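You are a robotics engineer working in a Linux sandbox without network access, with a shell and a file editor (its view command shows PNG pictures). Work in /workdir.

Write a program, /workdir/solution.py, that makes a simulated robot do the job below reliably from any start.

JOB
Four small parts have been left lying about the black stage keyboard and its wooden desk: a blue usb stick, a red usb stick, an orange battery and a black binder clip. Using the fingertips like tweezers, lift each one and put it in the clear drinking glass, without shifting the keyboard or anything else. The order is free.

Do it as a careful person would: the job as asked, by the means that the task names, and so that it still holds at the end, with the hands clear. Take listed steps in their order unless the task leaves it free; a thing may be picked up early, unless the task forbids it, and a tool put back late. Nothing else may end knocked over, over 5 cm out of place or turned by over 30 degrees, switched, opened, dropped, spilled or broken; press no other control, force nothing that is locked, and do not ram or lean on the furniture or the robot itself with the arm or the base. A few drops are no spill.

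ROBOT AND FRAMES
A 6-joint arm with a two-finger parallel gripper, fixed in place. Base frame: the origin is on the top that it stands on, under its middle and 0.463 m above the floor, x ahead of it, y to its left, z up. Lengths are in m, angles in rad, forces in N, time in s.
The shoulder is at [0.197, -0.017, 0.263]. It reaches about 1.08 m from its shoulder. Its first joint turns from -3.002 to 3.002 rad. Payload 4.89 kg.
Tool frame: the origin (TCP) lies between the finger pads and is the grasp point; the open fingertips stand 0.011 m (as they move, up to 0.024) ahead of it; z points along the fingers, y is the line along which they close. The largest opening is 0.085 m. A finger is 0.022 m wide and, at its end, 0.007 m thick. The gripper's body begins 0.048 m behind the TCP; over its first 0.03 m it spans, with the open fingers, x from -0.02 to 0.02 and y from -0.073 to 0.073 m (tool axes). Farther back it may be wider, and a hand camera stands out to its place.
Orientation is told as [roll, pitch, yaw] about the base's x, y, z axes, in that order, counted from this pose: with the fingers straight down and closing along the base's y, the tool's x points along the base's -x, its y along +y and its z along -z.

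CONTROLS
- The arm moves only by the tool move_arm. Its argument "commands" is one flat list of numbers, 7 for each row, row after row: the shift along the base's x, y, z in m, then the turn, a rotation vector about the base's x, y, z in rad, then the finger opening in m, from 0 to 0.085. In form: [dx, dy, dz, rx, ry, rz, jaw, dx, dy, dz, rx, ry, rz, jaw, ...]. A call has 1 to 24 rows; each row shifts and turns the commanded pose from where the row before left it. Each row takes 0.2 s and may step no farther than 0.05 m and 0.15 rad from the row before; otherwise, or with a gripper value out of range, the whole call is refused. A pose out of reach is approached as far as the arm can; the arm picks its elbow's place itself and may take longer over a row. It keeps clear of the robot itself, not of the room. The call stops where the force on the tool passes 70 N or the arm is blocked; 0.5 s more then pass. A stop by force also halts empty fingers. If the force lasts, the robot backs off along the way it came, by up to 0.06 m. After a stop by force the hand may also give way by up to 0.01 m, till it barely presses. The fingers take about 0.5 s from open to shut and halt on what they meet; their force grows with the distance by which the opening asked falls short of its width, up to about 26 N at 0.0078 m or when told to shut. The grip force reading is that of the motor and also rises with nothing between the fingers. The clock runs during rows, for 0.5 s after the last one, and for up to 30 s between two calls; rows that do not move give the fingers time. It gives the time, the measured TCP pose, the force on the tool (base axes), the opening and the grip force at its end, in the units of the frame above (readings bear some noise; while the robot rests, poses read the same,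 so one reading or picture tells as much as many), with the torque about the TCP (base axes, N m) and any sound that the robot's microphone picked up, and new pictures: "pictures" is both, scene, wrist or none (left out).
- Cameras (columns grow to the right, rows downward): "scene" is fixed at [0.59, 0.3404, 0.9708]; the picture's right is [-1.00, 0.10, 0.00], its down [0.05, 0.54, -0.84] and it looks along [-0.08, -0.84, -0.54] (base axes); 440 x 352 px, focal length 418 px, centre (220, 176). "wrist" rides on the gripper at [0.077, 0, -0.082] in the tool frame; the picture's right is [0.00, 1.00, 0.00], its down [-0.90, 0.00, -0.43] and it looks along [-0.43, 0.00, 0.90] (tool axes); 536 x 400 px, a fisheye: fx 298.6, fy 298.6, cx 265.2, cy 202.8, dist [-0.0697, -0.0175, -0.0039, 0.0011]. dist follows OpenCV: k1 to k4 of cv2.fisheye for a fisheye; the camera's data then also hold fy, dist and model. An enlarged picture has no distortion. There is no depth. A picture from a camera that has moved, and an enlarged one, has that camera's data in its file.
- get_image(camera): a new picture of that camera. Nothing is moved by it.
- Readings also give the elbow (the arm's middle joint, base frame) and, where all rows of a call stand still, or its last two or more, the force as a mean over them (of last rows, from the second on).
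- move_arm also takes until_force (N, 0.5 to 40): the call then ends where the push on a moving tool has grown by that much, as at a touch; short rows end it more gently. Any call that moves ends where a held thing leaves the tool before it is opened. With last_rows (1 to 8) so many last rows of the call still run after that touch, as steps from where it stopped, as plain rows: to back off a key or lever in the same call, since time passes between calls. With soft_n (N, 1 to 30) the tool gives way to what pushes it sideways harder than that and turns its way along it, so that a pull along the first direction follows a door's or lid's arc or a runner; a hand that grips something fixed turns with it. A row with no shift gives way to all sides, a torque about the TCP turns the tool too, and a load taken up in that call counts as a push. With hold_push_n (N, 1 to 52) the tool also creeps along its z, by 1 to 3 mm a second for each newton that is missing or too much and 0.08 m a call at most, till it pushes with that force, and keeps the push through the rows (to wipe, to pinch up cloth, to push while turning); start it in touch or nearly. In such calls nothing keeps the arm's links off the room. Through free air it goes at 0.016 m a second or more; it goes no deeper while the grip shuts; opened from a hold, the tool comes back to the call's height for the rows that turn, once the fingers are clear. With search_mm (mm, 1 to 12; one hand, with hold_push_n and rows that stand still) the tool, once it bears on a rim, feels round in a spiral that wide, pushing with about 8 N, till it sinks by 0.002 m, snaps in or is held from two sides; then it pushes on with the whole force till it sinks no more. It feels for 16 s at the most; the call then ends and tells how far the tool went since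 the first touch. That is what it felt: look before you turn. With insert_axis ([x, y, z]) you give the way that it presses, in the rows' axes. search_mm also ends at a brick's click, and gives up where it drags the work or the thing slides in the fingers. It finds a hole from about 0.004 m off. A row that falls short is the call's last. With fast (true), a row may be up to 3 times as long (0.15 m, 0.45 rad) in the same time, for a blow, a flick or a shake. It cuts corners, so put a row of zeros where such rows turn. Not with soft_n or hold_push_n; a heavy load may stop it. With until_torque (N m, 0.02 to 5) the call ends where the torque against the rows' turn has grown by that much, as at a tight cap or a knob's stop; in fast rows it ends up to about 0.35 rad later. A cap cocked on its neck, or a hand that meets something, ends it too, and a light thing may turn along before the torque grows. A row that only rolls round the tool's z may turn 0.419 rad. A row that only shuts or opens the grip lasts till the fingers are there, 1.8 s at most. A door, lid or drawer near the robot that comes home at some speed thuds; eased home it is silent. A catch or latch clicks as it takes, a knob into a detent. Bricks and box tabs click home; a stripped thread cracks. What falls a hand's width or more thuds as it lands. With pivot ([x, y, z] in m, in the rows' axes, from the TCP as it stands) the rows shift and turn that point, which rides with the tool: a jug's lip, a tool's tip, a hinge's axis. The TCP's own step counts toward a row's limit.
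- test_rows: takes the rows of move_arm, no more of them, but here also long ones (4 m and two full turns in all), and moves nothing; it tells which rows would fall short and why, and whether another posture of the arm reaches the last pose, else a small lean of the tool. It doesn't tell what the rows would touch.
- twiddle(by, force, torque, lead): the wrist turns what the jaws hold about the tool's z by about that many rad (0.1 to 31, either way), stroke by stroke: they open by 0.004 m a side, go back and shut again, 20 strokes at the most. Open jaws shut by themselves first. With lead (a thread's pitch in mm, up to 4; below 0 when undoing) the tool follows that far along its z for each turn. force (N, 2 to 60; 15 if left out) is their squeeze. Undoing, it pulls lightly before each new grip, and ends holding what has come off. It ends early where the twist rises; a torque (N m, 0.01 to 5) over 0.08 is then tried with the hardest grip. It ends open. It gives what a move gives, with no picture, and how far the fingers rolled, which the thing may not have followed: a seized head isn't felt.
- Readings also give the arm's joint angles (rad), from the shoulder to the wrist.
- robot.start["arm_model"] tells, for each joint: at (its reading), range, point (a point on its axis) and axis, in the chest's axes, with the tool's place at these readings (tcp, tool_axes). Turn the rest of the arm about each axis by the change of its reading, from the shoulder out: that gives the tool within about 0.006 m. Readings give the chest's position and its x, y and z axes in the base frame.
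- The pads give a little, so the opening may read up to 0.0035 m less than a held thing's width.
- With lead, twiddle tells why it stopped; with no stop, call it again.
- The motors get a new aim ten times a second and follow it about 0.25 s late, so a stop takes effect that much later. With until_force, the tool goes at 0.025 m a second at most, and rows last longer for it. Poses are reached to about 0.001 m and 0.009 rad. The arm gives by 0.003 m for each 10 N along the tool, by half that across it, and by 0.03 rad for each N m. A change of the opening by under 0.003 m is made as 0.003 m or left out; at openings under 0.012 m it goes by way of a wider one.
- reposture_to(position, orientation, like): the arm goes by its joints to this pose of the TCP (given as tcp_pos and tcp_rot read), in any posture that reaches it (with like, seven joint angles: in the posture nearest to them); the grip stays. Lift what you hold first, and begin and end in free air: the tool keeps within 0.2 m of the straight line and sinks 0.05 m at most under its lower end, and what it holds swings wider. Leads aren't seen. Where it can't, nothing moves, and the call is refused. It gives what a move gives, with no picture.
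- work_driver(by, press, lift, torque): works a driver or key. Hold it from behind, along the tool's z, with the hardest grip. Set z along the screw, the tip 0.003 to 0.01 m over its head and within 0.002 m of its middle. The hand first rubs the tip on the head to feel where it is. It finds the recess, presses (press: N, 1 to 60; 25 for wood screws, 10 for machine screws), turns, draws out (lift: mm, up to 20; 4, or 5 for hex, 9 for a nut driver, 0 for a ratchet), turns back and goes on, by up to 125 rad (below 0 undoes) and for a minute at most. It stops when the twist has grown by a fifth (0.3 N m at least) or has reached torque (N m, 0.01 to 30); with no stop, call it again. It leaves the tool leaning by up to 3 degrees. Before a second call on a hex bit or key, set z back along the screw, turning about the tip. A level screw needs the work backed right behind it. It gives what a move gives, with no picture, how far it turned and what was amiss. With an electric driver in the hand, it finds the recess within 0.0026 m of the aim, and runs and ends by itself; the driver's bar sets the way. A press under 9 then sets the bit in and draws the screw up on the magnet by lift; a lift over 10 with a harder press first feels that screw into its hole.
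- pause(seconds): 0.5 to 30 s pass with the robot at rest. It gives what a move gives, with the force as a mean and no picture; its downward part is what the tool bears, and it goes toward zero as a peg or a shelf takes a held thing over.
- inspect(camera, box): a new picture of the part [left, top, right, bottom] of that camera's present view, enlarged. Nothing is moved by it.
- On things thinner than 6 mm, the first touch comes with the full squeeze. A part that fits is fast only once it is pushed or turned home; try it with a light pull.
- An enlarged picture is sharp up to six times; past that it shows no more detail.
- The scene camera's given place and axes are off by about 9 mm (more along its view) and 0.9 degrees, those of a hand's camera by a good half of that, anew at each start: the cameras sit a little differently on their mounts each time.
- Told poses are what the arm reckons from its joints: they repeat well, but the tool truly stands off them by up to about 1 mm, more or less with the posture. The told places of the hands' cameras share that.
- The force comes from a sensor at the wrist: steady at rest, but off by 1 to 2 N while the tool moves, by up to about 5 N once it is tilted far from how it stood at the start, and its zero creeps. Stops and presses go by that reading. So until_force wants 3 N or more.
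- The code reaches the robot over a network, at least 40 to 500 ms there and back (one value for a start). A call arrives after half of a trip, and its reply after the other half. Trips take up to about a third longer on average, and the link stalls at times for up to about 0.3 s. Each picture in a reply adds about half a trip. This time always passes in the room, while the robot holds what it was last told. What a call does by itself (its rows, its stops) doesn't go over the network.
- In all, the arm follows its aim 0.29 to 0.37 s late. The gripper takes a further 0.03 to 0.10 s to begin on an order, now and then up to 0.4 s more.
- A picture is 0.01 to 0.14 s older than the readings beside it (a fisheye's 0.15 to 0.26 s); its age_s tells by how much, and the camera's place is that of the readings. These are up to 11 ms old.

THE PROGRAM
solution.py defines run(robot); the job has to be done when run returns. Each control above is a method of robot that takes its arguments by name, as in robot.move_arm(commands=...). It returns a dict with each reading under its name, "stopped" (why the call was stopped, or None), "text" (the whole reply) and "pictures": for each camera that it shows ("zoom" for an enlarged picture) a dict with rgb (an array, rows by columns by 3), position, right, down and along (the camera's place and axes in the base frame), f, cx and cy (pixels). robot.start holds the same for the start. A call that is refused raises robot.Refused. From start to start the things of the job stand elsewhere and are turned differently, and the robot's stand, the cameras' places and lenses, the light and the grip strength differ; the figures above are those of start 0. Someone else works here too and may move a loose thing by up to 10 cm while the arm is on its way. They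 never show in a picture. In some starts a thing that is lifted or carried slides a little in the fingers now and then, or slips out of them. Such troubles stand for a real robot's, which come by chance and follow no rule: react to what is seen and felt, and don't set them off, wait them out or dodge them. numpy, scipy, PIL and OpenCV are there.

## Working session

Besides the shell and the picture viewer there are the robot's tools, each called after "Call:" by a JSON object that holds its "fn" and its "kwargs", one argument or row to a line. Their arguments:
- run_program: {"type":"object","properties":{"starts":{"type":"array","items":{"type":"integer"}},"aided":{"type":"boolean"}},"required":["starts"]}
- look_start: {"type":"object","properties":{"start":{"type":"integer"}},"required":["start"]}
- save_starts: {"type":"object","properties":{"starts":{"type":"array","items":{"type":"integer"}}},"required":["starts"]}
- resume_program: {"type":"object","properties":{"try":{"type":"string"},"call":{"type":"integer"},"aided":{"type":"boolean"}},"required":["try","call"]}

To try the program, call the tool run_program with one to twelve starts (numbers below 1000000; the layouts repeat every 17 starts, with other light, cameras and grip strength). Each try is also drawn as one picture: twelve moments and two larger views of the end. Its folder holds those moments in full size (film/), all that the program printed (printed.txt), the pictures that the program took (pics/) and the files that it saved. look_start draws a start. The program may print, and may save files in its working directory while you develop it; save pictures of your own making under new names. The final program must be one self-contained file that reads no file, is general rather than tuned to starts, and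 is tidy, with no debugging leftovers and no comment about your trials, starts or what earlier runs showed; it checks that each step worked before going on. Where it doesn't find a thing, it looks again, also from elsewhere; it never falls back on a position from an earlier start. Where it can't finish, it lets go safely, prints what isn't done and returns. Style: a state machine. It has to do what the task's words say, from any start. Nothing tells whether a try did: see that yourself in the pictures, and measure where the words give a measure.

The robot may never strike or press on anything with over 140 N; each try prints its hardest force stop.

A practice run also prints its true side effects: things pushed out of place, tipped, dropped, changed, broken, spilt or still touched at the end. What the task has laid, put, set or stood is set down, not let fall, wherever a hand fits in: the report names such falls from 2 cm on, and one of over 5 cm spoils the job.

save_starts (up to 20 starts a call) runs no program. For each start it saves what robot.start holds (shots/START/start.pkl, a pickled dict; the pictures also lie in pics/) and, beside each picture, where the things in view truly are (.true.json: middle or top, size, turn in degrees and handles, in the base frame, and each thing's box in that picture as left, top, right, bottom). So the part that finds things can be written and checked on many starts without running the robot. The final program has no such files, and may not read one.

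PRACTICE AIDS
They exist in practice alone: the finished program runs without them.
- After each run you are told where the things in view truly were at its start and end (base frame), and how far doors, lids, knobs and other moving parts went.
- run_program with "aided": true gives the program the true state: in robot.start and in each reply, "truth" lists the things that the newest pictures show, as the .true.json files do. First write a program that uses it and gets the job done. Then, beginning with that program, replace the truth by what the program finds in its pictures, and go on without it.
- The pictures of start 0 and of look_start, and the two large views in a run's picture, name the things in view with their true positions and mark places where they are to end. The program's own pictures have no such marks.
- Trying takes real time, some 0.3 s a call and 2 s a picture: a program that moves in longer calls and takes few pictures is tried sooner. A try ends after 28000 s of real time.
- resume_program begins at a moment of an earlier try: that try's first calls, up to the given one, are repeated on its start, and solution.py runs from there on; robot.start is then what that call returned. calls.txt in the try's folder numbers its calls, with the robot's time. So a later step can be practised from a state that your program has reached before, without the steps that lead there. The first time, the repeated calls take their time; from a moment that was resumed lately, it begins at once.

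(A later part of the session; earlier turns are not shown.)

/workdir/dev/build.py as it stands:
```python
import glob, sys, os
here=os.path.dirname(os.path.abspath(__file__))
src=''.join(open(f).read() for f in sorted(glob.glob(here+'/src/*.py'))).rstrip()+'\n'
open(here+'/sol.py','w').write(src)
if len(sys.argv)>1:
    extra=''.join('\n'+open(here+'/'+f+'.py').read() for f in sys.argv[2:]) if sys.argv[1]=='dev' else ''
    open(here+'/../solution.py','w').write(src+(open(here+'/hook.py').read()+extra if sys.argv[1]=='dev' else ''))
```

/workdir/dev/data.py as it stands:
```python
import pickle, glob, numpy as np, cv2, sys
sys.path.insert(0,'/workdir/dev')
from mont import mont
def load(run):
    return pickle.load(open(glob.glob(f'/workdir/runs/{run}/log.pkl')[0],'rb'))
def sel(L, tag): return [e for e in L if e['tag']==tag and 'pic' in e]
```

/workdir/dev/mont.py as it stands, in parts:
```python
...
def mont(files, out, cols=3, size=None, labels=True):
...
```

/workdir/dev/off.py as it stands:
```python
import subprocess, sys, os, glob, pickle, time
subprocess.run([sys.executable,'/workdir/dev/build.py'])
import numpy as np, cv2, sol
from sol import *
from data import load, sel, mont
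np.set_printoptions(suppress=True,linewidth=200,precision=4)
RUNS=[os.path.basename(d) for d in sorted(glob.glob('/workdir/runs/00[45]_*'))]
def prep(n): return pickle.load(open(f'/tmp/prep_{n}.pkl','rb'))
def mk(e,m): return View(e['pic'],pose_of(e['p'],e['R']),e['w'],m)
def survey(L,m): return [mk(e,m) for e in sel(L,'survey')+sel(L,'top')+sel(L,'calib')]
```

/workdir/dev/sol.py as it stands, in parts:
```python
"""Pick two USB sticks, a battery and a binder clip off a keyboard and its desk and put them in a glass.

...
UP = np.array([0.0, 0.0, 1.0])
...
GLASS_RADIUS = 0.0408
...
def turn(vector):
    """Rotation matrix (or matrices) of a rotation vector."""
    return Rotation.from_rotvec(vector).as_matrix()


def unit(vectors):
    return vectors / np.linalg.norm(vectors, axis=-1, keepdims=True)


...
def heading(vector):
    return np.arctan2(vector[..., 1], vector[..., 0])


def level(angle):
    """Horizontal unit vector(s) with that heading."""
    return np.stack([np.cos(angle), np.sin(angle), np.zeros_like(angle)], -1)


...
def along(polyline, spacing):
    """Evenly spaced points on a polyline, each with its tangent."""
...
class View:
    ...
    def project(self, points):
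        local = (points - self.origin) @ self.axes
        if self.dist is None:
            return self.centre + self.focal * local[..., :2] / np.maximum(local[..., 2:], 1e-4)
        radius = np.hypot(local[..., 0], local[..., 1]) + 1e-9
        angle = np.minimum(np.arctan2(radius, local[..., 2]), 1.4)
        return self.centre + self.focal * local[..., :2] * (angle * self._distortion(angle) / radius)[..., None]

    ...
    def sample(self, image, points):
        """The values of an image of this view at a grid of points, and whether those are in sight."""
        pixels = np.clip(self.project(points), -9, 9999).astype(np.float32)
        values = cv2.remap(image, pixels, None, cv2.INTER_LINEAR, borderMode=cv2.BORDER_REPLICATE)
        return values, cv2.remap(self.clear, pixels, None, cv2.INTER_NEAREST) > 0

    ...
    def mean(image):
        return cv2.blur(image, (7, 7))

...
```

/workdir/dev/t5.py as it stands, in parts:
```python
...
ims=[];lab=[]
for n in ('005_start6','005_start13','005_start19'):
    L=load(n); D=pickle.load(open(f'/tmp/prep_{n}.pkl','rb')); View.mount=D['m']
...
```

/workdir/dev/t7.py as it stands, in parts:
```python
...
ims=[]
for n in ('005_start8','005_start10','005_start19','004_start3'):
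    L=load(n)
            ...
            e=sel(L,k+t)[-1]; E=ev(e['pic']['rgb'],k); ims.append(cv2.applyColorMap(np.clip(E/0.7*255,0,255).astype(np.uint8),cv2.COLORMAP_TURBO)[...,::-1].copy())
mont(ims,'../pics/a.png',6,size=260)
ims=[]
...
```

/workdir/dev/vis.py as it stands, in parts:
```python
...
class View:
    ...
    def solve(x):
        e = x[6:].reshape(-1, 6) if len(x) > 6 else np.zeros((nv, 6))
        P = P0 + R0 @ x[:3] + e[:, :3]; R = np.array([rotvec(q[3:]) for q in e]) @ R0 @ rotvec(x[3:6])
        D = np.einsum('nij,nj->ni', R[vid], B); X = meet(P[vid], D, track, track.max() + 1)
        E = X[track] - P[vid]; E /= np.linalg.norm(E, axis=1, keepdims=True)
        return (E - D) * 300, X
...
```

View /workdir/pics/a.png

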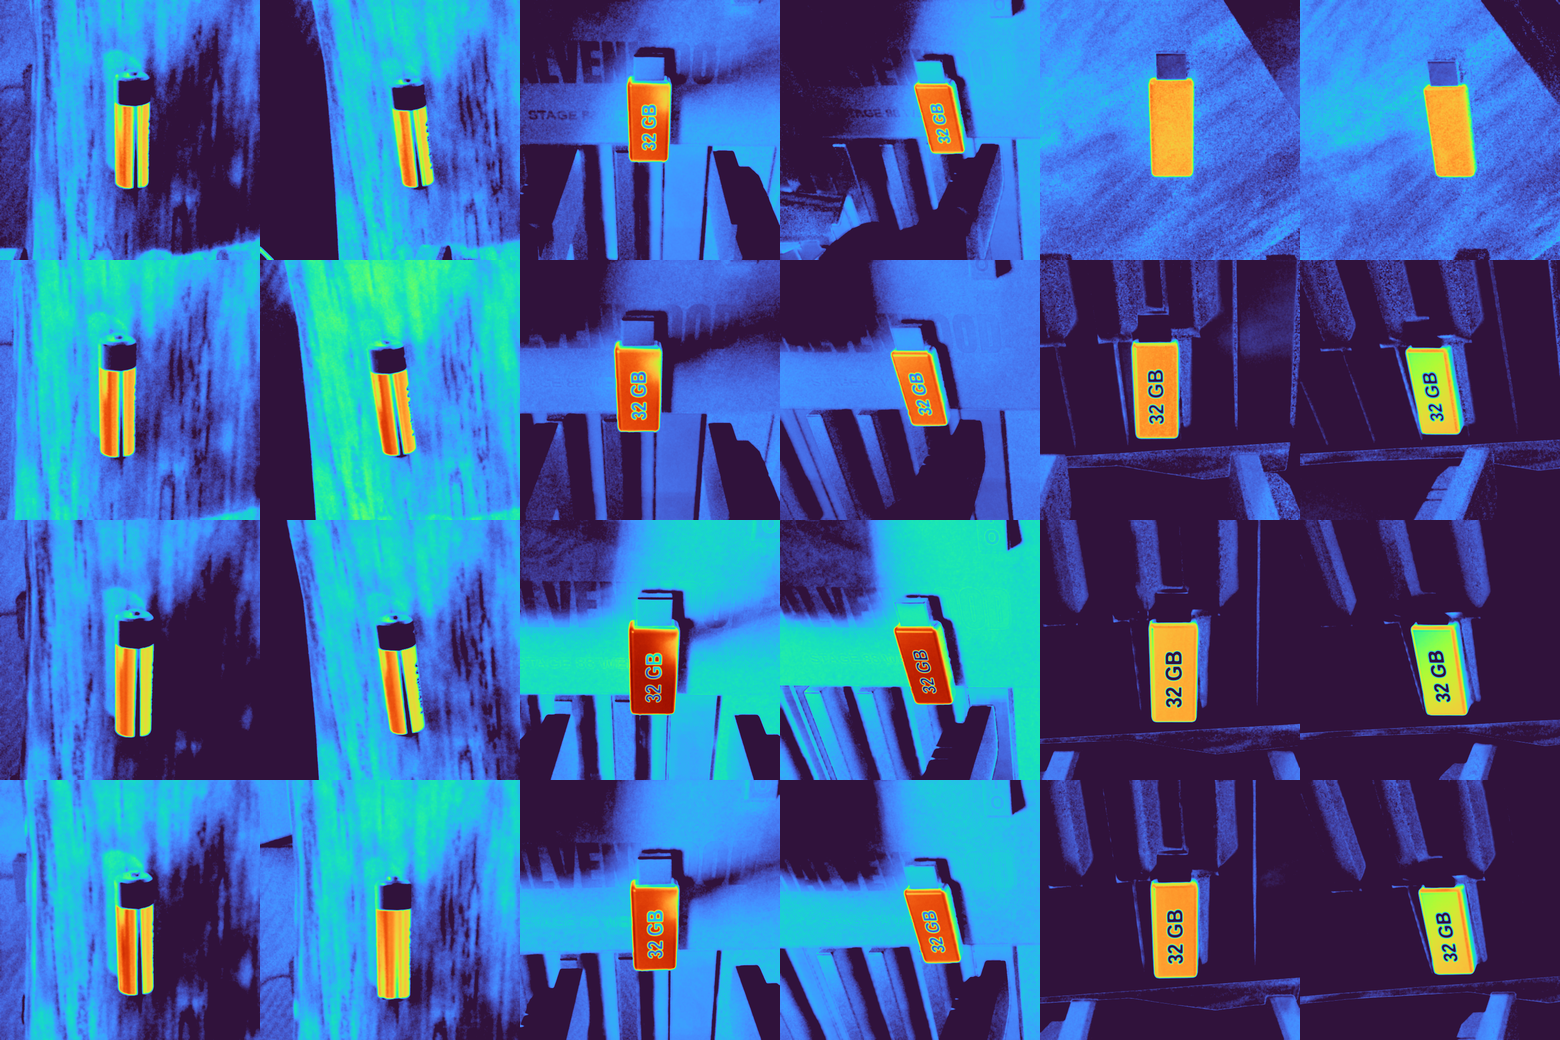

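View /workdir/pics/b.png

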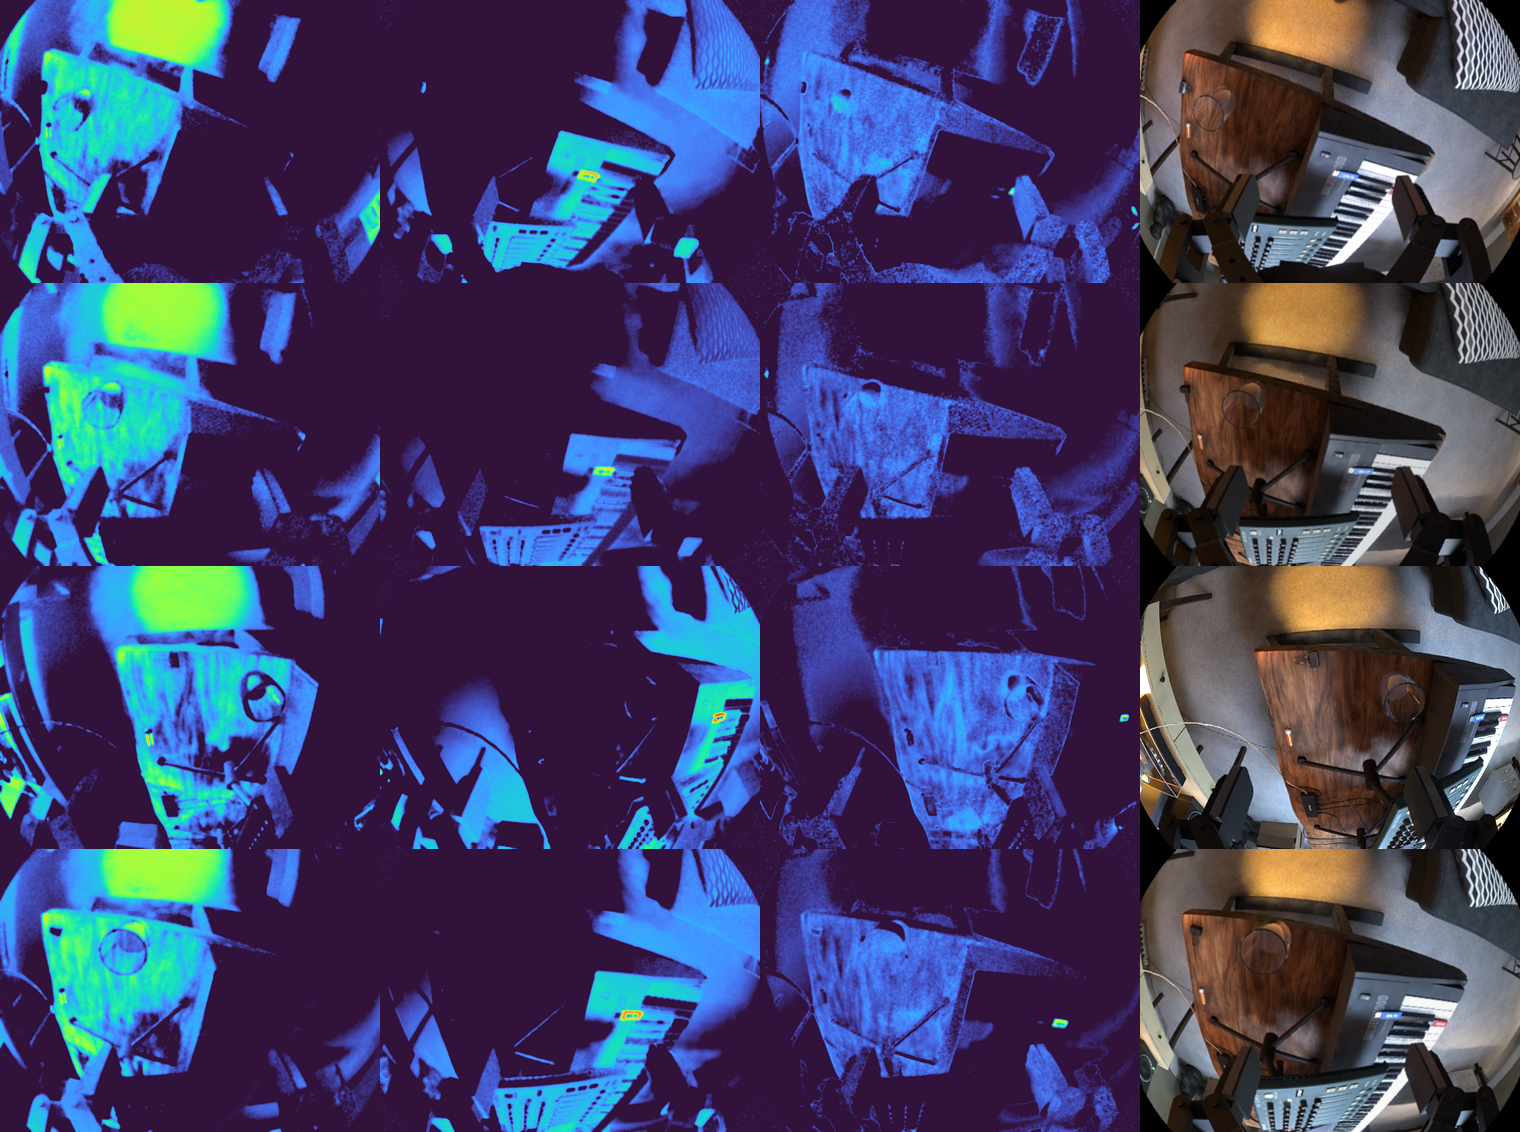

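```bash
cd /workdir/dev; cat > src/c_find.py <<'E'
# ---------------------------------------------------------------- the things and how they are found

def blueness(red, green, blue):
    return np.minimum(blue - red, 1.6 * (blue - green)) / (blue + 40)


def redness(red, green, blue):
    return (red - green - 1.5 * np.maximum(green - blue, 0)) / (red + 40)


def orangeness(red, green, blue):
    return np.minimum(red - blue, np.minimum(2.2 * (red - green), 3.5 * (green - blue))) / (0.4 * red + 180)


def mirrored(*polylines):
    return [[(x, side * y, z) for x, y, z in line] for line in polylines for side in (1, -1)]


@dataclass(eq=False)
class Part:
    """A part in its own frame: the origin is the middle of the body, and x points to the narrow tail."""
    name: str
    body: tuple             # length, width and height of the piece that is pinched
    tail: tuple             # length and width of the plug, cap or handles
    pinch: float            # where along x the fingers close
    outline: list           # edges that show from above and tell the two ends apart
    colour: object = None   # evidence of the body's colour; without one the outline alone is matched
    round: bool = False

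    def hull(self):
        """Points whose convex hull is the body."""
        half = np.array(self.body) / 2
        if self.round:
            return np.array([(end * half[0], half[1] * np.cos(a), half[2] * np.sin(a))
                             for end in (-1, 1) for a in np.arange(24) * np.pi / 12])
        bevel = 0.0012
        bulges = unit(np.array([d for d in product((0, 1), repeat=3) if any(d)], float))
        return np.vstack([np.array(sign) * (half - bevel + bevel * bulges) for sign in product((-1, 1), repeat=3)])

    def corners(self):
        """Points that bound the whole part."""
        length, width, height = np.array(self.body) / 2
        return np.array([(x, y * side, z * top) for side, top in product((-1, 1), repeat=2) for x, y, z in
                         ((-length, width, height), (length, width, height),
                          (length + self.tail[0], self.tail[1] / 2, height / 2))])


PLUG = mirrored([(0.022, 0.006, 0.0022), (0.033, 0.006, 0.0022), (0.033, 0.0, 0.0022)])
CAP = mirrored([(0.020, 0.007, 0.0), (0.029, 0.007, 0.0)], [(0.0292, 0.004, 0.006), (0.0292, 0.0, 0.006)])
CLIP = mirrored([(-0.0107, 0.0, 0.0085), (-0.0107, 0.016, 0.0085), (0.0052, 0.016, 0.0085), (0.0052, 0.0, 0.0085)],
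                [(0.0097, 0.0127, 0.0), (0.0127, 0.0075, 0.0), (0.0162, 0.0054, 0.0), (0.0357, 0.0063, 0.0),
                 (0.0392, 0.0042, 0.0), (0.0402, 0.0, 0.0)])
RIM = [[GLASS_RADIUS * level(angle) for angle in np.linspace(0, 2 * np.pi, 73)]]

PARTS = [Part("binder clip", (0.022, 0.032, 0.017), (0.030, 0.013), 0.005, CLIP),
         Part("battery", (0.038, 0.014, 0.014), (0.012, 0.014), 0.005, CAP, orangeness, round=True),
         Part("blue USB stick", (0.042, 0.018, 0.008), (0.012, 0.012), 0.002, PLUG, blueness),
         Part("red USB stick", (0.042, 0.018, 0.008), (0.012, 0.012), 0.002, PLUG, redness)]


@dataclass
class Sighting:
    centre: np.ndarray
    axes: np.ndarray
    score: float

    def place(self, points):
        return self.centre + points @ self.axes.T


def patch(centre, half, cell):
    """A square horizontal grid of points, indexed by x and y."""
    steps = np.arange(-round(half / cell), round(half / cell) + 1) * cell
    return centre + np.stack(np.meshgrid(steps, steps, [0.0], indexing="ij"), -1)[:, :, 0]


def cell_of(grid):
    return grid[1, 0, 0] - grid[0, 0, 0]


def seen_from_above(view, image, grid):
    """An image of a view laid out on a grid, with a weight that is zero where the view is of no use."""
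    rays = grid - view.origin
    distance = np.linalg.norm(rays, axis=-1)
    pixels_per_cell = cell_of(grid) * view.focal[0] / distance.min()
    values, in_sight = view.sample(cv2.GaussianBlur(image, (0, 0), max(0.4 * pixels_per_cell, 0.4)), grid)
    steepness = -rays[..., 2] / distance
    return values, (in_sight * (steepness > 0.5) * (steepness / distance) ** 2).astype(np.float32)


def colour_image(part, view):
    channels = np.moveaxis(cv2.GaussianBlur(view.rgb.astype(np.float32), (0, 0), 0.7), -1, 0)
    return np.maximum(part.colour(*channels), 0)


def edge_field(views, grid, blur):
    """The edges that the views show on a grid, as complex numbers with twice the angle of their normals."""
    total, weights = 0, 1e-6
    for view in views:
        values, weight = seen_from_above(view, np.log(view.rgb.astype(np.float32) + 12), grid)
        if weight.any():
            weight *= cv2.erode(weight, np.ones((3, 3))) > 0
            slope = cv2.Sobel(values, -1, 0, 1) + 1j * cv2.Sobel(values, -1, 1, 0)
            direction = ndimage.gaussian_filter((slope * slope).sum(-1), blur / cell_of(grid))
            energy = ndimage.gaussian_filter((np.abs(slope) ** 2).sum(-1), blur / cell_of(grid))
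            grain = 3 * np.median(energy[weight >= weight.max() / 4]) + 1e-4
            total, weights = total + weight * direction / (energy + grain), weights + weight
    return total / weights + np.zeros(grid.shape[:2], np.complex64)


def outline_scores(outline, views, grid, yaws, blur):
    """How well the outline's edges show, for each yaw and with its origin at each point of the grid."""
    cell = cell_of(grid)
    samples = [along(line, cell / 2) for line in outline]
    points, tangents = (np.vstack(column) for column in zip(*samples))
    half = int(np.linalg.norm(points[:, :2], axis=1).max() / cell) + 2
    scores = np.zeros((len(yaws),) + grid.shape[:2], np.float32)
    for height in np.unique(points[:, 2]):
        field, layer = edge_field(views, grid + height * UP, blur), points[:, 2] == height
        for score, yaw in zip(scores, yaws):
            kernel = np.zeros((2 * half + 1, 2 * half + 1), complex)
            cells = np.rint((points[layer] @ turn(yaw * UP).T)[:, :2] / cell).astype(int) + half
            np.add.at(kernel, tuple(cells.T), -np.exp(2j * (heading(tangents[layer]) + yaw)) / len(points))
            for piece in (np.real, np.imag):
                score += cv2.filter2D(np.float32(piece(field)), -1, piece(kernel), borderType=cv2.BORDER_CONSTANT)
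    return scores


def colour_scores(part, views, grid, yaws):
    """By how much a bar of the body's size has more of its colour than any of the bar's four flanks."""
    layers = [seen_from_above(view, colour_image(part, view), grid) for view in views]
    colour = sum(values * weight for values, weight in layers) / (sum(weight for _, weight in layers) + 1e-6)
    length, width = np.array(part.body[:2]) / 2
    offsets, scores = patch(np.zeros(3), length + 0.011, cell_of(grid)), []
    for yaw in yaws:
        x, y, _ = np.moveaxis(offsets @ turn(yaw * UP), -1, 0)
        regions = [(np.abs(x) < length) & (np.abs(y) < width)]
        for side in (-1, 1):
            regions += [(np.abs(x) < length) & (np.abs(side * y - width - 0.005) < 0.004),
                        (np.abs(y) < width) & (np.abs(side * x - length - 0.005) < 0.004)]
        inside, *flanks = (cv2.filter2D(colour, -1, region / region.sum()) for region in regions)
        scores.append(inside - np.max(flanks, 0))
    return np.array(scores)


def peaks(scores, grid, yaws, count=1):
    """The best separate maxima of a score volume, best first."""
    best = scores.max(0)
    tops = np.argwhere(best == ndimage.maximum_filter(best, round(0.03 / cell_of(grid))))
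    tops = tops[np.argsort(-best[tuple(tops.T)])[:count]]
    return [Sighting(grid[i, j], turn(yaws[scores[:, i, j].argmax()] * UP), best[i, j]) for i, j in tops]


def spot(part, views, grid, count=1, allowed=True):
    """Rough sightings of a part whose middle may be at any allowed point of the grid."""
    if part.colour:
        yaws = np.radians(np.arange(0, 180, 12))
        return peaks(colour_scores(part, views, grid, yaws) * allowed, grid, yaws, count)
    cell = cell_of(grid)
    yaws = np.arange(0, 2 * np.pi, cell / 0.012)
    return peaks(outline_scores(part.outline, views, grid, yaws, cell) * allowed, grid, yaws, count)


def fit_outline(outline, views, rough, yaw_steps):
    """A sighting made exact by matching its outline on a fine grid."""
    grid = patch(rough.centre, 0.05, 0.0004)
    yaws = heading(rough.axes[:, 0]) + np.radians(yaw_steps)
    near = np.linalg.norm(grid - rough.centre, axis=-1) < 0.005
    return peaks(outline_scores(outline, views, grid, yaws, 0.0006) * near, grid, yaws)[0]


def colour_edges(view, image, hull, span):
    """Where the colour ends, looking up to span to either side of the hull's outline: points and normals."""
    ring = cv2.convexHull(view.project(hull).astype(np.float32))[:, 0].astype(float)
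    scale = view.focal[0] / np.linalg.norm(hull.mean(0) - view.origin)
    arc = np.r_[0, np.cumsum(np.linalg.norm(np.roll(ring, -1, 0) - ring, axis=1))]
    side = np.searchsorted(arc, np.linspace(0, arc[-1], 80, endpoint=False), "right") - 1
    tangents = unit(np.roll(ring, -1, 0) - ring)[side]
    points = ring[side] + tangents * (np.linspace(0, arc[-1], 80, endpoint=False) - arc[side])[:, None]
    normals = tangents[:, ::-1] * [1, -1]
    steps = np.arange(-span, span, 0.0001) * scale
    probes = (points[:, None] + steps[:, None] * normals[:, None]).astype(np.float32)
    fall = -ndimage.gaussian_filter1d(cv2.remap(image, probes, None, cv2.INTER_LINEAR), 3, order=1, mode="nearest")
    fall *= 1 + 0.4 * steps / steps[-1]
    in_sight = cv2.remap(view.clear, probes, None, cv2.INTER_NEAREST).all(1)
    keep = in_sight & (fall.max(1) > 0.004)
    return probes[np.arange(len(probes)), fall.argmax(1)][keep], normals[keep], scale


def fit_colour(part, views, rough, roll=0.0):
    """A sighting made exact by fitting the body's hull to the rim of its colour; scored by the share that fits."""
    hull, images = part.hull(), [colour_image(part, view) for view in views]
    start = np.r_[rough.centre, roll, 0.0, heading(rough.axes[:, 0])]

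    def sighting(values, score=0.0):
        return Sighting(values[:3], Rotation.from_euler("xyz", values[3:]).as_matrix(), score)

    def gaps(values):
        corners = sighting(values).place(hull)
        return np.concatenate([((normals @ view.project(corners).T).max(1) - (normals * points).sum(1)) / scale
                               for view, (points, normals, scale) in zip(views, edges)]) / 0.0003

    spread, values = np.array([0.02, 0.02, 0.01, 0.04, 0.1, 1.0]), start
    for span in (0.005, 0.003, 0.002, 0.0012):
        edges = [colour_edges(view, image, sighting(values).place(hull), span) for view, image in zip(views, images)]
        values = least_squares(lambda v: np.r_[gaps(v), (v - start) / spread], values, loss="cauchy",
                               f_scale=span / 0.001, x_scale=spread, diff_step=1e-5, max_nfev=25).x
    return sighting(values, np.sum(np.abs(gaps(values)) < 2) / (80 * len(views)))


def outline_strength(outline, views, sighting):
    """The outline's score at just this sighting."""
    grid = patch(sighting.centre, 0.045, 0.0004)
    points, tangents = (np.vstack(column) for column in zip(*(along(line, 0.001) for line in outline)))
    points, tangents = sighting.place(points), tangents @ sighting.axes.T
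    field = edge_field(views, grid + (points[:, 2].mean() - sighting.centre[2]) * UP, 0.0006)
    cells = np.rint((points - grid[0, 0])[:, :2] / cell_of(grid)).astype(int)
    return -np.mean(np.real(field[tuple(cells.T)] * np.exp(-2j * heading(tangents))))


E
cat > t8.py <<'E'
from off import *
P=dict(zip(('clip','battery','blue','red'),PARTS))
def crossing(views,pts):
    D=[unit(p-v.origin) for v,p in zip(views,pts)]; A=[np.eye(3)-np.outer(d,d) for d in D]
    return np.linalg.solve(sum(A),sum(a@v.origin for a,v in zip(A,views)))
rng=np.random.default_rng(0)
for k in sys.argv[1:]:
  for n in RUNS:
    L=load(n); D=prep(n); X=D['X']; desk=np.median(X[np.abs(X[:,2]-0.302)<0.005,2]); m=D['m'].copy()
    m[:3]+=np.array([0,-.431,.902])*(desk-0.302)
    E=[sel(L,k+t)[-1] for t in (' Bz',' Az')]; V=[mk(e,m) for e in E]; T=E[1]['truth'][k]; c=np.array(T['centre']); part=P[k]; t=time.time()
    g=c+rng.normal(0,0.005,3)*[1,1,k!='clip']
    if k=='clip':
        g[2]=0.302+0.0085; S=spot(part,V,patch(g,0.07,0.0008),2); s=fit_outline(part.outline,V,S[0],np.arange(-4,4.1,0.5)); ex=[S[0].score,S[1].score]
    else:
        S=[spot(part,[v],patch(g,0.05,0.0008))[0] for v in V]; r=Sighting(crossing(V,[s.centre for s in S]),S[1].axes,0); s=fit_colour(part,V,r)
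        f=Sighting(s.centre,s.axes*[-1,-1,1],s.score); a,b=[outline_strength(part.outline,V,q) for q in (s,f)]; ex=[S[0].score,S[1].score,max(a,b),min(a,b)]; s=s if a>b else f
    mid=s.place(np.array([part.tail[0]/2,0,0])); eul=np.degrees(Rotation.from_matrix(s.axes).as_euler('xyz'))
    print(k,n[4:].ljust(8),((mid-c)*1000).round(1),eul.round(1),T['yaw'],round(float(s.score),2),np.round(ex,2),round(time.time()-t,1))
E
python t8.py clip battery blue red
```

```text
clip start1   [ 1.1 -0.4  0.5] [ 0.   0.  67.8] -22.0 0.72 [0.67 0.27] 1.2
clip start2   [-0.8 -1.7  0.5] [   0.     0.  -132.6] 137.0 0.73 [0.67 0.27] 1.1
clip start3   [ 0.2 -0.6  0.5] [  0.    0.  -62.6] -152.0 0.62 [0.56 0.3 ] 1.1
clip start4   [-2.2 -0.9  0.5] [   0.     0.  -135.1] 135.0 0.75 [0.71 0.24] 1.1
clip start5   [-2.3 -0.2  0.5] [   0.    0. -168.] 103.0 0.79 [0.69 0.26] 1.1
clip start7   [-1.5  1.6  0.5] [  0.    0.  144.6] 55.0 0.76 [0.64 0.24] 1.1
clip start10  [ 1.4 -0.6  0.5] [  0.    0.  -40.6] -130.0 0.63 [0.57 0.27] 1.1
clip start13  [ 0.1 -0.3  0.5] [  0.    0.  169.9] 80.0 0.78 [0.67 0.26] 1.1
clip start14  [-2.  -0.1  0.5] [  0.    0.  165.2] 76.0 0.8 [0.69 0.25] 1.1
clip start15  [2.1 0.6 0.5] [  0.    0.  -10.4] -101.0 0.7 [0.63 0.24] 1.1
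clip start19  [-0.8 -0.9  0.5] [   0.     0.  -132.6] 137.0 0.72 [0.65 0.28] 1.1
clip start6   [-1.7 -0.5  0.5] [   0.     0.  -136.1] 134.0 0.81 [0.69 0.33] 1.1
clip start8   [0.8 1.3 0.5] [ 0.   0.  33.9] -56.0 0.7 [0.66 0.23] 1.1
clip start9   [-1.7  0.4  0.5] [   0.     0.  -135.6] 134.0 0.71 [0.63 0.31] 1.1
battery start1   [ 2.2 -0.6 -5.6] [  0.3  10.  134.1] 135.0 0.84 [0.32 0.27 0.72 0.02] 0.3
battery start2   [ 2.1 -0.4 -4.2] [  0.1   8.4 135.8] 135.0 0.86 [ 0.32  0.28  0.73 -0.01] 0.3
battery start3   [0.3 0.2 8.5] [ -0.  -0. 132.] 135.0 0.54 [0.32 0.32 0.78 0.06] 0.3
battery start4   [ 0.4 -0.4 -5.4] [  0.   10.  136.1] 135.0 0.91 [ 0.31  0.29  0.73 -0.02] 0.3
battery start5   [  8.   -9.9 -26.5] [  0.4  -3.  142.5] 135.0 0.58 [ 0.27  0.28  0.05 -0.11] 0.3
battery start7   [ 10.3 -11.2 -31.2] [  0.4  15.  143.8] 135.0 0.51 [ 0.3   0.27  0.24 -0.05] 0.3
battery start10  [ 3.6 -1.7  2.8] [ -0.6 -23.9 127.1] 135.0 0.54 [0.24 0.26 0.34 0.13] 0.3
battery start13  [ 3.8 -2.5  3.2] [ -1.5  -1.  131.9] 135.0 0.54 [0.26 0.35 0.53 0.07] 0.3
battery start14  [ 2.6 -2.1  0.3] [  0.2  10.  134. ] 135.0 0.63 [0.28 0.34 0.83 0.1 ] 0.3
battery start15  [ 3.5 -1.1  3.7] [  6.3 -24.9 128.2] 135.0 0.54 [0.25 0.31 0.44 0.15] 0.3
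battery start19  [ 4.1 -1.   2.4] [ -0.8 -24.  127.7] 135.0 0.6 [0.24 0.3  0.38 0.16] 0.3
battery start6   [ 3.3 -1.5  2.6] [  0.2 -24.2 127.3] 135.0 0.53 [0.24 0.3  0.39 0.15] 0.3
battery start8   [ 4.3 -1.7  2.3] [  3.5 -24.4 127.9] 135.0 0.57 [0.24 0.31 0.44 0.13] 0.3
battery start9   [ 3.1 -0.1  4.1] [  0.4 -24.2 128.3] 135.0 0.53 [0.24 0.28 0.39 0.15] 0.3
blue start1   [-9.4 -9.8  0.5] [   5.7   -3.1 -132.3] 135.0 0.52 [ 0.27  0.35  0.02 -0.02] 0.3
blue start2   [ 5.5  6.  -1.3] [-2.  13.6 44.8] 135.0 0.69 [0.28 0.32 0.24 0.16] 0.3
blue start3   [ 7.1  7.6 -0.3] [ 1.3  2.2 47.5] 135.0 0.56 [0.33 0.36 0.35 0.25] 0.3
blue start4   [-4.6 -3.4 -0.4] [   5.2   -7.5 -134.3] 135.0 0.67 [0.27 0.32 0.78 0.31] 0.3
blue start5   [-2.  -0.7  0.8] [-2.2 -0.9 48.8] 135.0 0.44 [0.27 0.38 0.1  0.04] 0.3
blue start7   [ 4.8  6.9 -1.4] [-3.5 14.3 44.9] 135.0 0.76 [0.29 0.34 0.21 0.12] 0.3
blue start10  [0.3 1.5 5.9] [-0.   0.9 48. ] 135.0 0.36 [0.28 0.35 0.32 0.25] 0.3
blue start13  [ 5.5  5.6 -1.7] [-1.8 13.8 45.2] 135.0 0.73 [0.3  0.34 0.23 0.14] 0.3
blue start14  [-1.5 -0.5 -1.1] [-4.2  0.7 48.6] 135.0 0.55 [0.27 0.36 0.04 0.04] 0.3
blue start15  [ 5.5  6.  -1.5] [-4.2 14.  44.7] 135.0 0.69 [0.29 0.34 0.26 0.18] 0.3
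blue start19  [ 6.   6.6 -2.1] [-4.9 13.4 44.8] 135.0 0.7 [0.3  0.31 0.22 0.12] 0.3
blue start6   [-8.5 -9.3 -0.8] [  -0.2    7.3 -128.6] 135.0 0.47 [0.26 0.31 0.11 0.06] 0.3
blue start8   [-8.9 -9.7 -0.2] [   4.5   -1.8 -131.6] 135.0 0.5 [0.28 0.35 0.05 0.01] 0.3
blue start9   [ 5.5  7.1 -1.7] [-1.8 14.  45.2] 135.0 0.67 [0.34 0.37 0.21 0.11] 0.3
red start1   [-2.8 -1.7 -1.8] [   0.5   -4.9 -144.2] 131.0 0.5 [ 0.29  0.38  0.02 -0.28] 0.3
red start2   [-3.3 -1.7 -0.1] [  -1.6   -7.7 -145.4] 131.0 0.52 [ 0.31  0.4  -0.14 -0.25] 0.3
red start3   [ 7.   4.4 -2.5] [-0.3  5.8 34.4] 131.0 0.46 [ 0.32  0.39 -0.15 -0.15] 0.3
red start4   [-3.8 -2.2 -1.6] [   0.5   -5.4 -145.6] 131.0 0.44 [ 0.27  0.37 -0.14 -0.22] 0.3
red start5   [-4.3 -3.1 -0.4] [   3.1   -4.2 -145.1] 131.0 0.42 [ 0.28  0.39 -0.08 -0.22] 0.3
red start7   [ 6.   4.5 -2.1] [-0.2  6.8 34.1] 131.0 0.44 [ 0.32  0.39 -0.14 -0.17] 0.3
red start10  [-3.1 -2.3 -0.9] [   2.    -5.5 -144.3] 131.0 0.54 [ 0.27  0.38 -0.04 -0.26] 0.3
red start13  [-3.  -2.5 -1. ] [   0.7   -4.5 -145.2] 131.0 0.44 [ 0.31  0.38 -0.09 -0.18] 0.3
red start14  [-4.7 -2.6  0.4] [  -0.    -7.3 -145.7] 131.0 0.47 [ 0.31  0.4  -0.12 -0.2 ] 0.3
red start15  [-4.2 -2.2  1.5] [   1.8   -6.7 -145.7] 131.0 0.52 [ 0.31  0.39 -0.07 -0.17] 0.3
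red start19  [ 7.2  5.2 -2.2] [-0.9  4.8 34.6] 131.0 0.42 [ 0.27  0.36 -0.08 -0.12] 0.3
red start6   [-3.7 -2.1 -0.1] [   2.9   -5.7 -145.7] 131.0 0.42 [ 0.29  0.39 -0.13 -0.22] 0.3
red start8   [-4.6  0.2  1.7] [  -0.6   -6.5 -172.3] -84.0 0.7 [0.3  0.31 0.45 0.01] 0.3
red start9   [-3.7 -1.3  0.8] [   2.7   -7.  -145.8] 131.0 0.57 [ 0.31  0.38 -0.13 -0.14] 0.3
```

```bash
cd /workdir/dev; sed -i 's/, diff_step=1e-5, max_nfev=25/, max_nfev=25/' src/c_find.py; cat > t9.py <<'E'
from off import *
P=dict(zip(('clip','battery','blue','red'),PARTS))
ims=[]
for k in ('battery','blue','red'):
    n='005_start6'; L=load(n); D=prep(n); m=D['m']; part=P[k]
    E=[sel(L,k+t)[-1] for t in (' Bz',' Az')]; V=[mk(e,m) for e in E]; T=E[1]['truth'][k]; c=np.array(T['centre'])
    r=spot(part,[V[1]],patch(c,0.05,0.0008))[0]; s=fit_colour(part,V,r); print(r,s)
    for v in V:
        im=v.rgb.copy(); pts,nr,sc=colour_edges(v,colour_image(part,v),r.place(part.hull()),0.005)
        for p,q in zip(pts,nr): cv2.line(im,tuple(p.astype(int).tolist()),tuple((p+8*q).astype(int).tolist()),(0,255,0))
        cv2.polylines(im,[cv2.convexHull(v.project(s.place(part.hull())).astype(np.int32))],True,(255,255,0)); ims.append(im)
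mont(ims,'../pics/a.png',3)
E
python t9.py
```

```text
Sighting(centre=array([ 0.4444, -0.6566,  0.309 ]), axes=array([[-0.6691, -0.7431,  0.    ],
       [ 0.7431, -0.6691,  0.    ],
       [ 0.    ,  0.    ,  1.    ]]), score=np.float32(0.309811)) Sighting(centre=array([ 0.4446, -0.6567,  0.3091]), axes=array([[-0.5565, -0.8041,  0.2093],
       [ 0.7273, -0.5932, -0.3451],
       [ 0.4017, -0.0398,  0.9149]]), score=np.float64(0.53125))
Sighting(centre=array([ 0.6738, -0.2742,  0.419 ]), axes=array([[ 0.6691, -0.7431,  0.    ],
       [ 0.7431,  0.6691,  0.    ],
       [ 0.    ,  0.    ,  1.    ]]), score=np.float32(0.33256245)) Sighting(centre=array([ 0.6745, -0.2729,  0.4177]), axes=array([[ 0.693 , -0.7082,  0.1348],
       [ 0.6792,  0.7041,  0.207 ],
       [-0.2416, -0.0519,  0.969 ]]), score=np.float64(0.66875))
Sighting(centre=array([ 0.79  , -0.1924,  0.401 ]), axes=array([[ 0.809 , -0.5878,  0.    ],
       [ 0.5878,  0.809 ,  0.    ],
       [ 0.    ,  0.    ,  1.    ]]), score=np.float32(0.3857206)) Sighting(centre=array([ 0.7918, -0.1928,  0.3992]), axes=array([[ 0.8179, -0.5728,  0.0534],
       [ 0.5699,  0.8195,  0.0609],
       [-0.0787, -0.0193,  0.9967]]), score=np.float64(0.5125))
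```

View /workdir/pics/a.png

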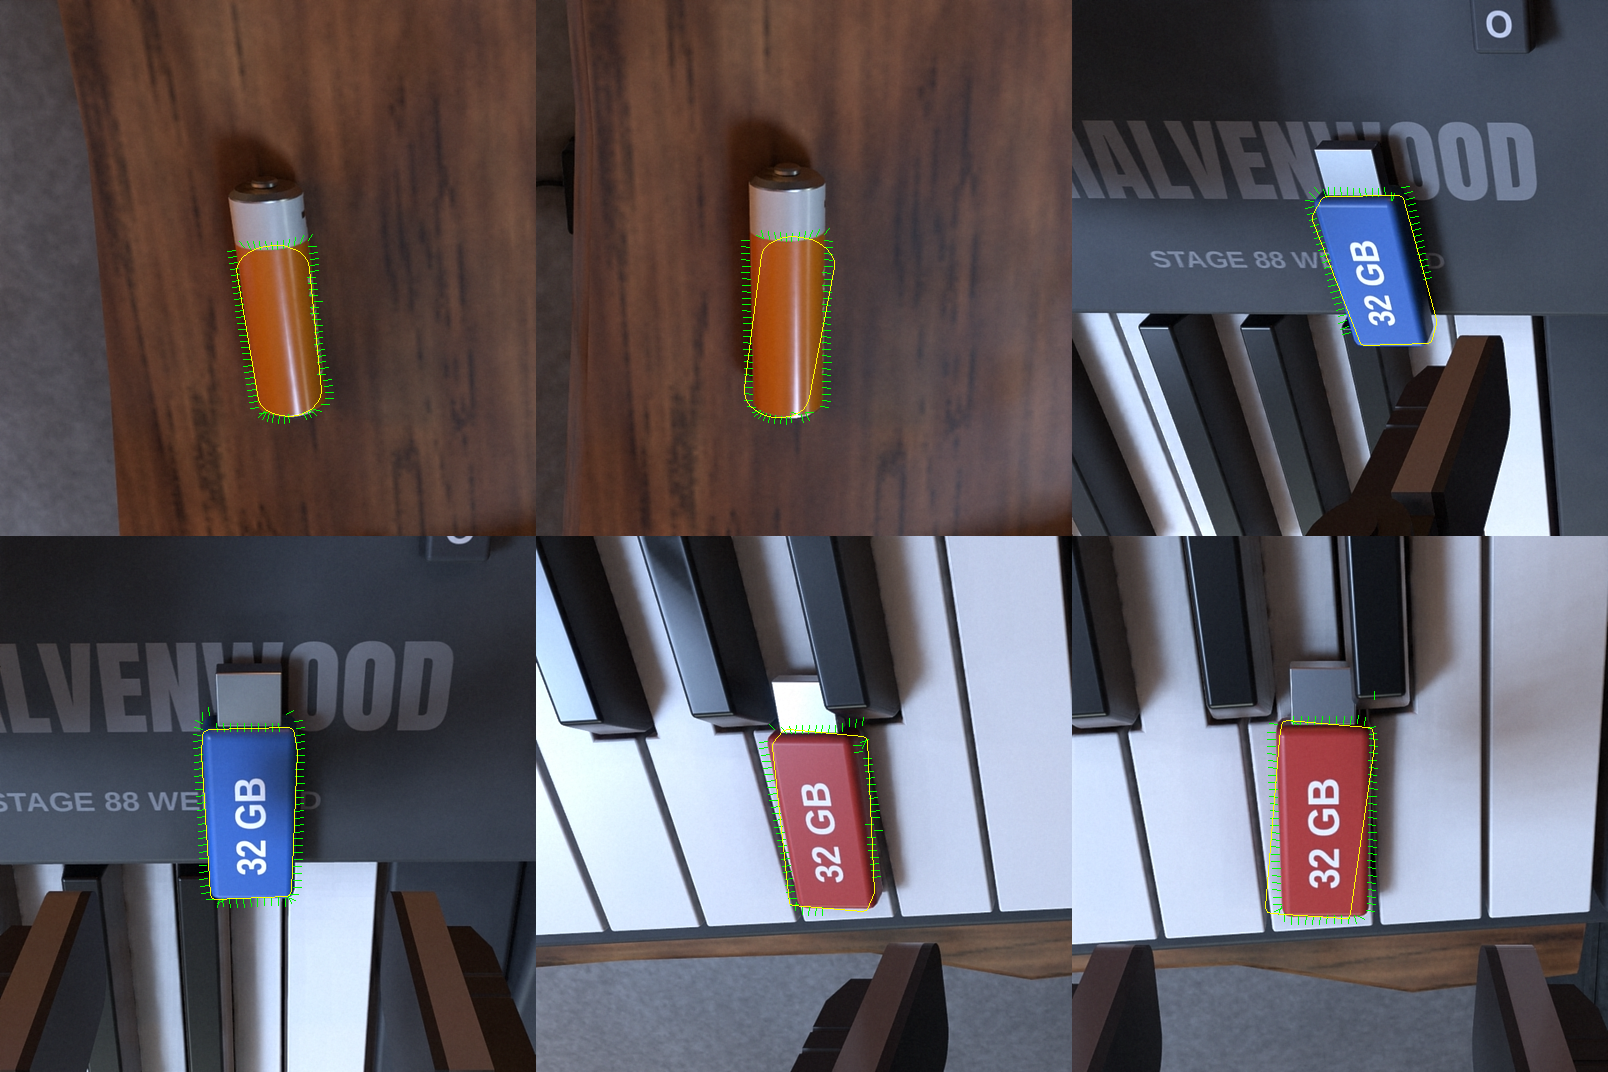

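```bash
cd /workdir/dev; python - <<'E'
s=open('src/c_find.py').read()
a=s.index('def colour_edges'); b=s.index('def outline_strength')
new='''def colour_rim(part, view, image, sighting, span):
    """Points on the body's silhouette, each with its normal and the pixel within span where the colour ends."""
    hull = part.hull()
    ring = hull[cv2.convexHull(view.project(sighting.place(hull)).astype(np.float32), returnPoints=False)[:, 0]]
    points, tangents = along(np.r_[ring, ring[:1]], 0.0015)
    under_tail = (np.abs(tangents[:, 0]) < 0.5) & (points @ sighting.axes[2] < -0.0005)
    points, tangents = points[~under_tail], tangents[~under_tail]
    pixels = view.project(sighting.place(points))
    normals = unit(view.project(sighting.place(points + 0.001 * tangents)) - pixels)[:, ::-1] * [1, -1]
    scale = view.focal[0] / np.linalg.norm(sighting.centre - view.origin)
    steps = np.arange(-span, span, 0.0001)
    probes = (pixels[:, None] + scale * steps[:, None] * normals[:, None]).astype(np.float32)
    fall = -ndimage.gaussian_filter1d(cv2.remap(image, probes, None, cv2.INTER_LINEAR), 3, order=1, mode="nearest")
    fall *= 1 + 0.4 * steps / span
    found = cv2.remap(view.clear, probes, None, cv2.INTER_NEAREST).all(1) & (fall.max(1) > 0.004)
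    ends = probes[np.arange(len(probes)), fall.argmax(1)]
    return points[found], normals[found] / scale, ends[found], len(found)


def fit_colour(part, views, rough, roll=0.0):
    """A sighting made exact by fitting the body to the rim of its colour, scored by the share that fits."""
    def sighting(values, score=0.0):
        return Sighting(values[:3], Rotation.from_euler("xyz", values[3:]).as_matrix(), score)

    def gaps(values):
        return np.concatenate([((view.project(sighting(values).place(points)) - ends) * normals).sum(1)
                               for view, (points, normals, ends, _) in zip(views, rims)]) / 0.0003

    images = [colour_image(part, view) for view in views]
    start = values = np.r_[rough.centre, roll, 0.0, heading(rough.axes[:, 0])]
    spread = np.array([0.02, 0.02, 0.01, 0.001 if part.round else 0.05, 0.1, 1.0])
    for span in (0.005, 0.004, 0.003, 0.002, 0.0012):
        rims = [colour_rim(part, view, image, sighting(values), span) for view, image in zip(views, images)]
        values = least_squares(lambda v: np.r_[gaps(v), (v - start) / spread], values, loss="cauchy",
                               f_scale=span / 0.001, x_scale=spread, max_nfev=25).x
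    return sighting(values, np.sum(np.abs(gaps(values)) < 2) / sum(rim[3] for rim in rims))


'''
s=s[:a]+new+s[b:]
s=s.replace('(0.022, 0.032, 0.017), (0.030, 0.013)','(0.024, 0.032, 0.017), (0.028, 0.013)')
open('src/c_find.py','w').write(s)
E
python t8.py battery blue red
```

```text
battery start1   [ 2.3 -0.8  7.6] [ -0.   -1.1 135.1] 135.0 0.77 [0.32 0.27 0.86 0.08] 0.3
battery start2   [-0.2  1.9  6. ] [ -0.   -5.2 135.1] 135.0 0.93 [ 0.34  0.3   0.58 -0.02] 0.4
battery start3   [-2.   2.4  4.5] [ -0.   -1.7 134.8] 135.0 0.92 [ 0.33  0.33  0.49 -0.01] 0.3
battery start4   [0.2 0.1 6.6] [  0.    1.3 135.1] 135.0 0.8 [0.32 0.29 0.86 0.05] 0.3
battery start5   [-2.4  2.4  7.3] [  0.    1.1 135.1] 135.0 0.97 [0.29 0.29 0.45 0.02] 0.3
battery start7   [ 2.9 -2.4  6.8] [  0.   -0.2 135.3] 135.0 0.7 [0.29 0.27 0.52 0.08] 0.3
battery start10  [0.3 0.5 0.3] [  0.    0.4 135.3] 135.0 0.92 [0.26 0.28 0.49 0.01] 0.3
battery start13  [-0.1  1.2  2.9] [ -0.    0.3 135.1] 135.0 0.94 [ 0.26  0.34  0.49 -0.  ] 0.3
battery start14  [-0.7  1.3  1.4] [ -0.    0.3 135.2] 135.0 0.97 [ 0.29  0.36  0.52 -0.01] 0.3
battery start15  [0.1 1.8 2.1] [ -0.    0.5 135.2] 135.0 0.93 [ 0.26  0.32  0.48 -0.  ] 0.3
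battery start19  [ 0.8  1.2 -0.2] [ -0.    0.4 135.2] 135.0 0.91 [0.26 0.32 0.52 0.01] 0.3
battery start6   [-0.2  1.   0.7] [  0.    0.7 135.4] 135.0 0.9 [0.24 0.31 0.47 0.01] 0.3
battery start8   [1.  1.  0.9] [  0.    0.7 135.4] 135.0 0.9 [ 0.24  0.3   0.49 -0.01] 0.3
battery start9   [-0.2  2.3  1.6] [ -0.    0.2 135.1] 135.0 0.94 [0.22 0.26 0.5  0.01] 0.3
blue start1   [ 5.7  5.9 -1.6] [-5.3 11.5 43.7] 135.0 0.79 [0.27 0.35 0.33 0.26] 0.3
blue start2   [ 5.9  6.5 -0. ] [ 1.6  7.  44.6] 135.0 0.69 [0.27 0.32 0.41 0.37] 0.3
blue start3   [ 6.5  6.1 -1.5] [-0.3  7.9 44.4] 135.0 0.83 [0.33 0.34 0.4  0.27] 0.3
blue start4   [ 5.1  6.5 -1.6] [-0.1  8.8 44.2] 135.0 0.66 [0.27 0.33 0.37 0.28] 0.3
blue start5   [-3.4 -2.1  1.1] [   0.7   -7.  -135.2] 135.0 0.66 [0.25 0.35 0.54 0.38] 0.3
blue start7   [ 5.6  7.7 -0.4] [ 0.5  7.5 44.4] 135.0 0.67 [0.3  0.37 0.38 0.25] 0.3
blue start10  [-2.4 -1.8  0.5] [   1.2   -7.2 -135.5] 135.0 0.69 [0.27 0.33 0.59 0.32] 0.3
blue start13  [ 5.9  5.8 -0.8] [-3.   8.5 44.4] 135.0 0.78 [0.31 0.35 0.41 0.34] 0.3
blue start14  [-3.1 -2.  -0.4] [   4.6   -7.7 -135.5] 135.0 0.79 [0.26 0.34 0.43 0.42] 0.3
blue start15  [-2.8 -2.   1.2] [   0.    -6.5 -135.4] 135.0 0.72 [0.28 0.33 0.55 0.4 ] 0.3
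blue start19  [ 6.3  6.7 -2.2] [-4.7 11.6 43.8] 135.0 0.79 [0.29 0.3  0.3  0.16] 0.3
blue start6   [-2.9 -2.   0.7] [  -1.    -6.5 -135.3] 135.0 0.7 [0.26 0.32 0.55 0.37] 0.3
blue start8   [ 6.4  6.4 -2.1] [-6.7 10.9 43.9] 135.0 0.78 [0.28 0.35 0.29 0.27] 0.3
blue start9   [ 5.9  7.6 -0.5] [ 1.2  6.9 44.8] 135.0 0.73 [0.34 0.37 0.41 0.33] 0.3
red start1   [-4.6 -2.8  0.5] [  38.7   -1.  -138.9] 131.0 0.77 [ 0.29  0.38  0.33 -0.32] 0.3
red start2   [-4.8 -3.   0.6] [   4.1   -1.4 -139.2] 131.0 0.92 [ 0.31  0.39  0.62 -0.23] 0.3
red start3   [-4.  -3.4 -0.8] [  -0.4   -1.3 -138.9] 131.0 0.95 [ 0.32  0.39  0.63 -0.23] 0.3
red start4   [-5.2 -3.2 -0.6] [   1.6   -1.4 -139.1] 131.0 0.9 [ 0.27  0.37  0.63 -0.3 ] 0.3
red start5   [-5.5 -4.1  0.7] [  -6.5   -0.6 -138.8] 131.0 0.88 [ 0.28  0.4   0.65 -0.25] 0.3
red start7   [-5.1 -3.4 -0.4] [   5.8   -2.  -139.2] 131.0 0.95 [ 0.32  0.38  0.63 -0.23] 0.3
red start10  [-3.8 -3.5 -0.7] [   2.    -1.1 -139. ] 131.0 0.91 [ 0.28  0.38  0.63 -0.27] 0.3
red start13  [-4.1 -3.4 -0.3] [  -1.8   -1.  -138.9] 131.0 0.93 [ 0.31  0.39  0.64 -0.23] 0.3
red start14  [-4.6 -3.3 -1.3] [   3.9   -1.9 -139. ] 131.0 0.93 [ 0.31  0.4   0.6  -0.32] 0.3
red start15  [-4.3 -2.8 -0.3] [  -0.1   -1.6 -139. ] 131.0 0.93 [ 0.32  0.39  0.64 -0.28] 0.3
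red start19  [-3.8 -2.6 -1.1] [   6.6   -0.8 -138.9] 131.0 0.91 [ 0.27  0.36  0.57 -0.21] 0.3
red start6   [-4.6 -3.1 -0.2] [   7.1   -0.7 -139. ] 131.0 0.89 [ 0.29  0.38  0.63 -0.24] 0.3
red start8   [-5.3  0.2  1.3] [   0.5   -1.1 -174.6] -84.0 1.0 [ 0.31  0.32  0.82 -0.01] 0.3
red start9   [-4.3 -2.  -0.2] [   1.3   -1.4 -138.9] 131.0 0.93 [ 0.32  0.39  0.59 -0.23] 0.3
```

```bash
cd /workdir/dev; cat > t9.py <<'E'
from off import *
P=dict(zip(('clip','battery','blue','red'),PARTS))
ims=[]
for k,n in (('blue','005_start8'),('red','005_start6'),('battery','004_start5')):
    L=load(n); D=prep(n); m=D['m']; part=P[k]
    E=[sel(L,k+t)[-1] for t in (' Bz',' Az',' Cz')]; V=[mk(e,m) for e in E]; T=E[1]['truth'][k]; c=np.array(T['centre'])
    r=spot(part,[V[1]],patch(c,0.05,0.0008))[0]; s=fit_colour(part,V,r); print(s.centre-c,np.degrees(Rotation.from_matrix(s.axes).as_euler('xyz')),s.score,[v.origin for v in V])
    for v in V:
        pts,nr,ends,_=colour_rim(part,v,colour_image(part,v),s,0.002); c0=v.project(s.centre); Z=2.2; M=np.array([[Z,0,200-Z*c0[0]],[0,Z,290-Z*c0[1]]])
        im=cv2.warpAffine(v.rgb,M,(400,560),flags=cv2.INTER_CUBIC); im=(255*(im/255)**.7).astype(np.uint8)
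        for p in ends: cv2.circle(im,tuple((M@np.r_[p,1]).round().astype(int).tolist()),2,(0,255,0),-1)
        cv2.polylines(im,[cv2.convexHull((v.project(s.place(part.hull()))*Z+M[:,2]).round().astype(np.int32))],True,(255,255,0)); ims.append(im)
mont(ims[:8],'../pics/a.png',4)
E
python t9.py
```

```text
[ 0.002   0.0024 -0.0015] [ 0.0904  6.7993 44.5867] 0.7148936170212766 [array([ 0.5741, -0.2867,  0.5685]), array([ 0.6163, -0.328 ,  0.57  ]), array([ 0.6165, -0.3274,  0.5621])]
[-0.0001  0.0008 -0.0005] [-6.431   0.8376 41.045 ] 0.9237668161434978 [array([ 0.6878, -0.1984,  0.5602]), array([ 0.7282, -0.2442,  0.5595]), array([ 0.729 , -0.2433,  0.5349])]
[ 0.0027 -0.0028  0.0052] [  0.0007  -3.2649 134.9625] 0.9322916666666666 [array([ 0.3915, -0.6683,  0.5226]), array([ 0.3906, -0.6684,  0.5228]), array([ 0.3915, -0.669 ,  0.443 ])]
```

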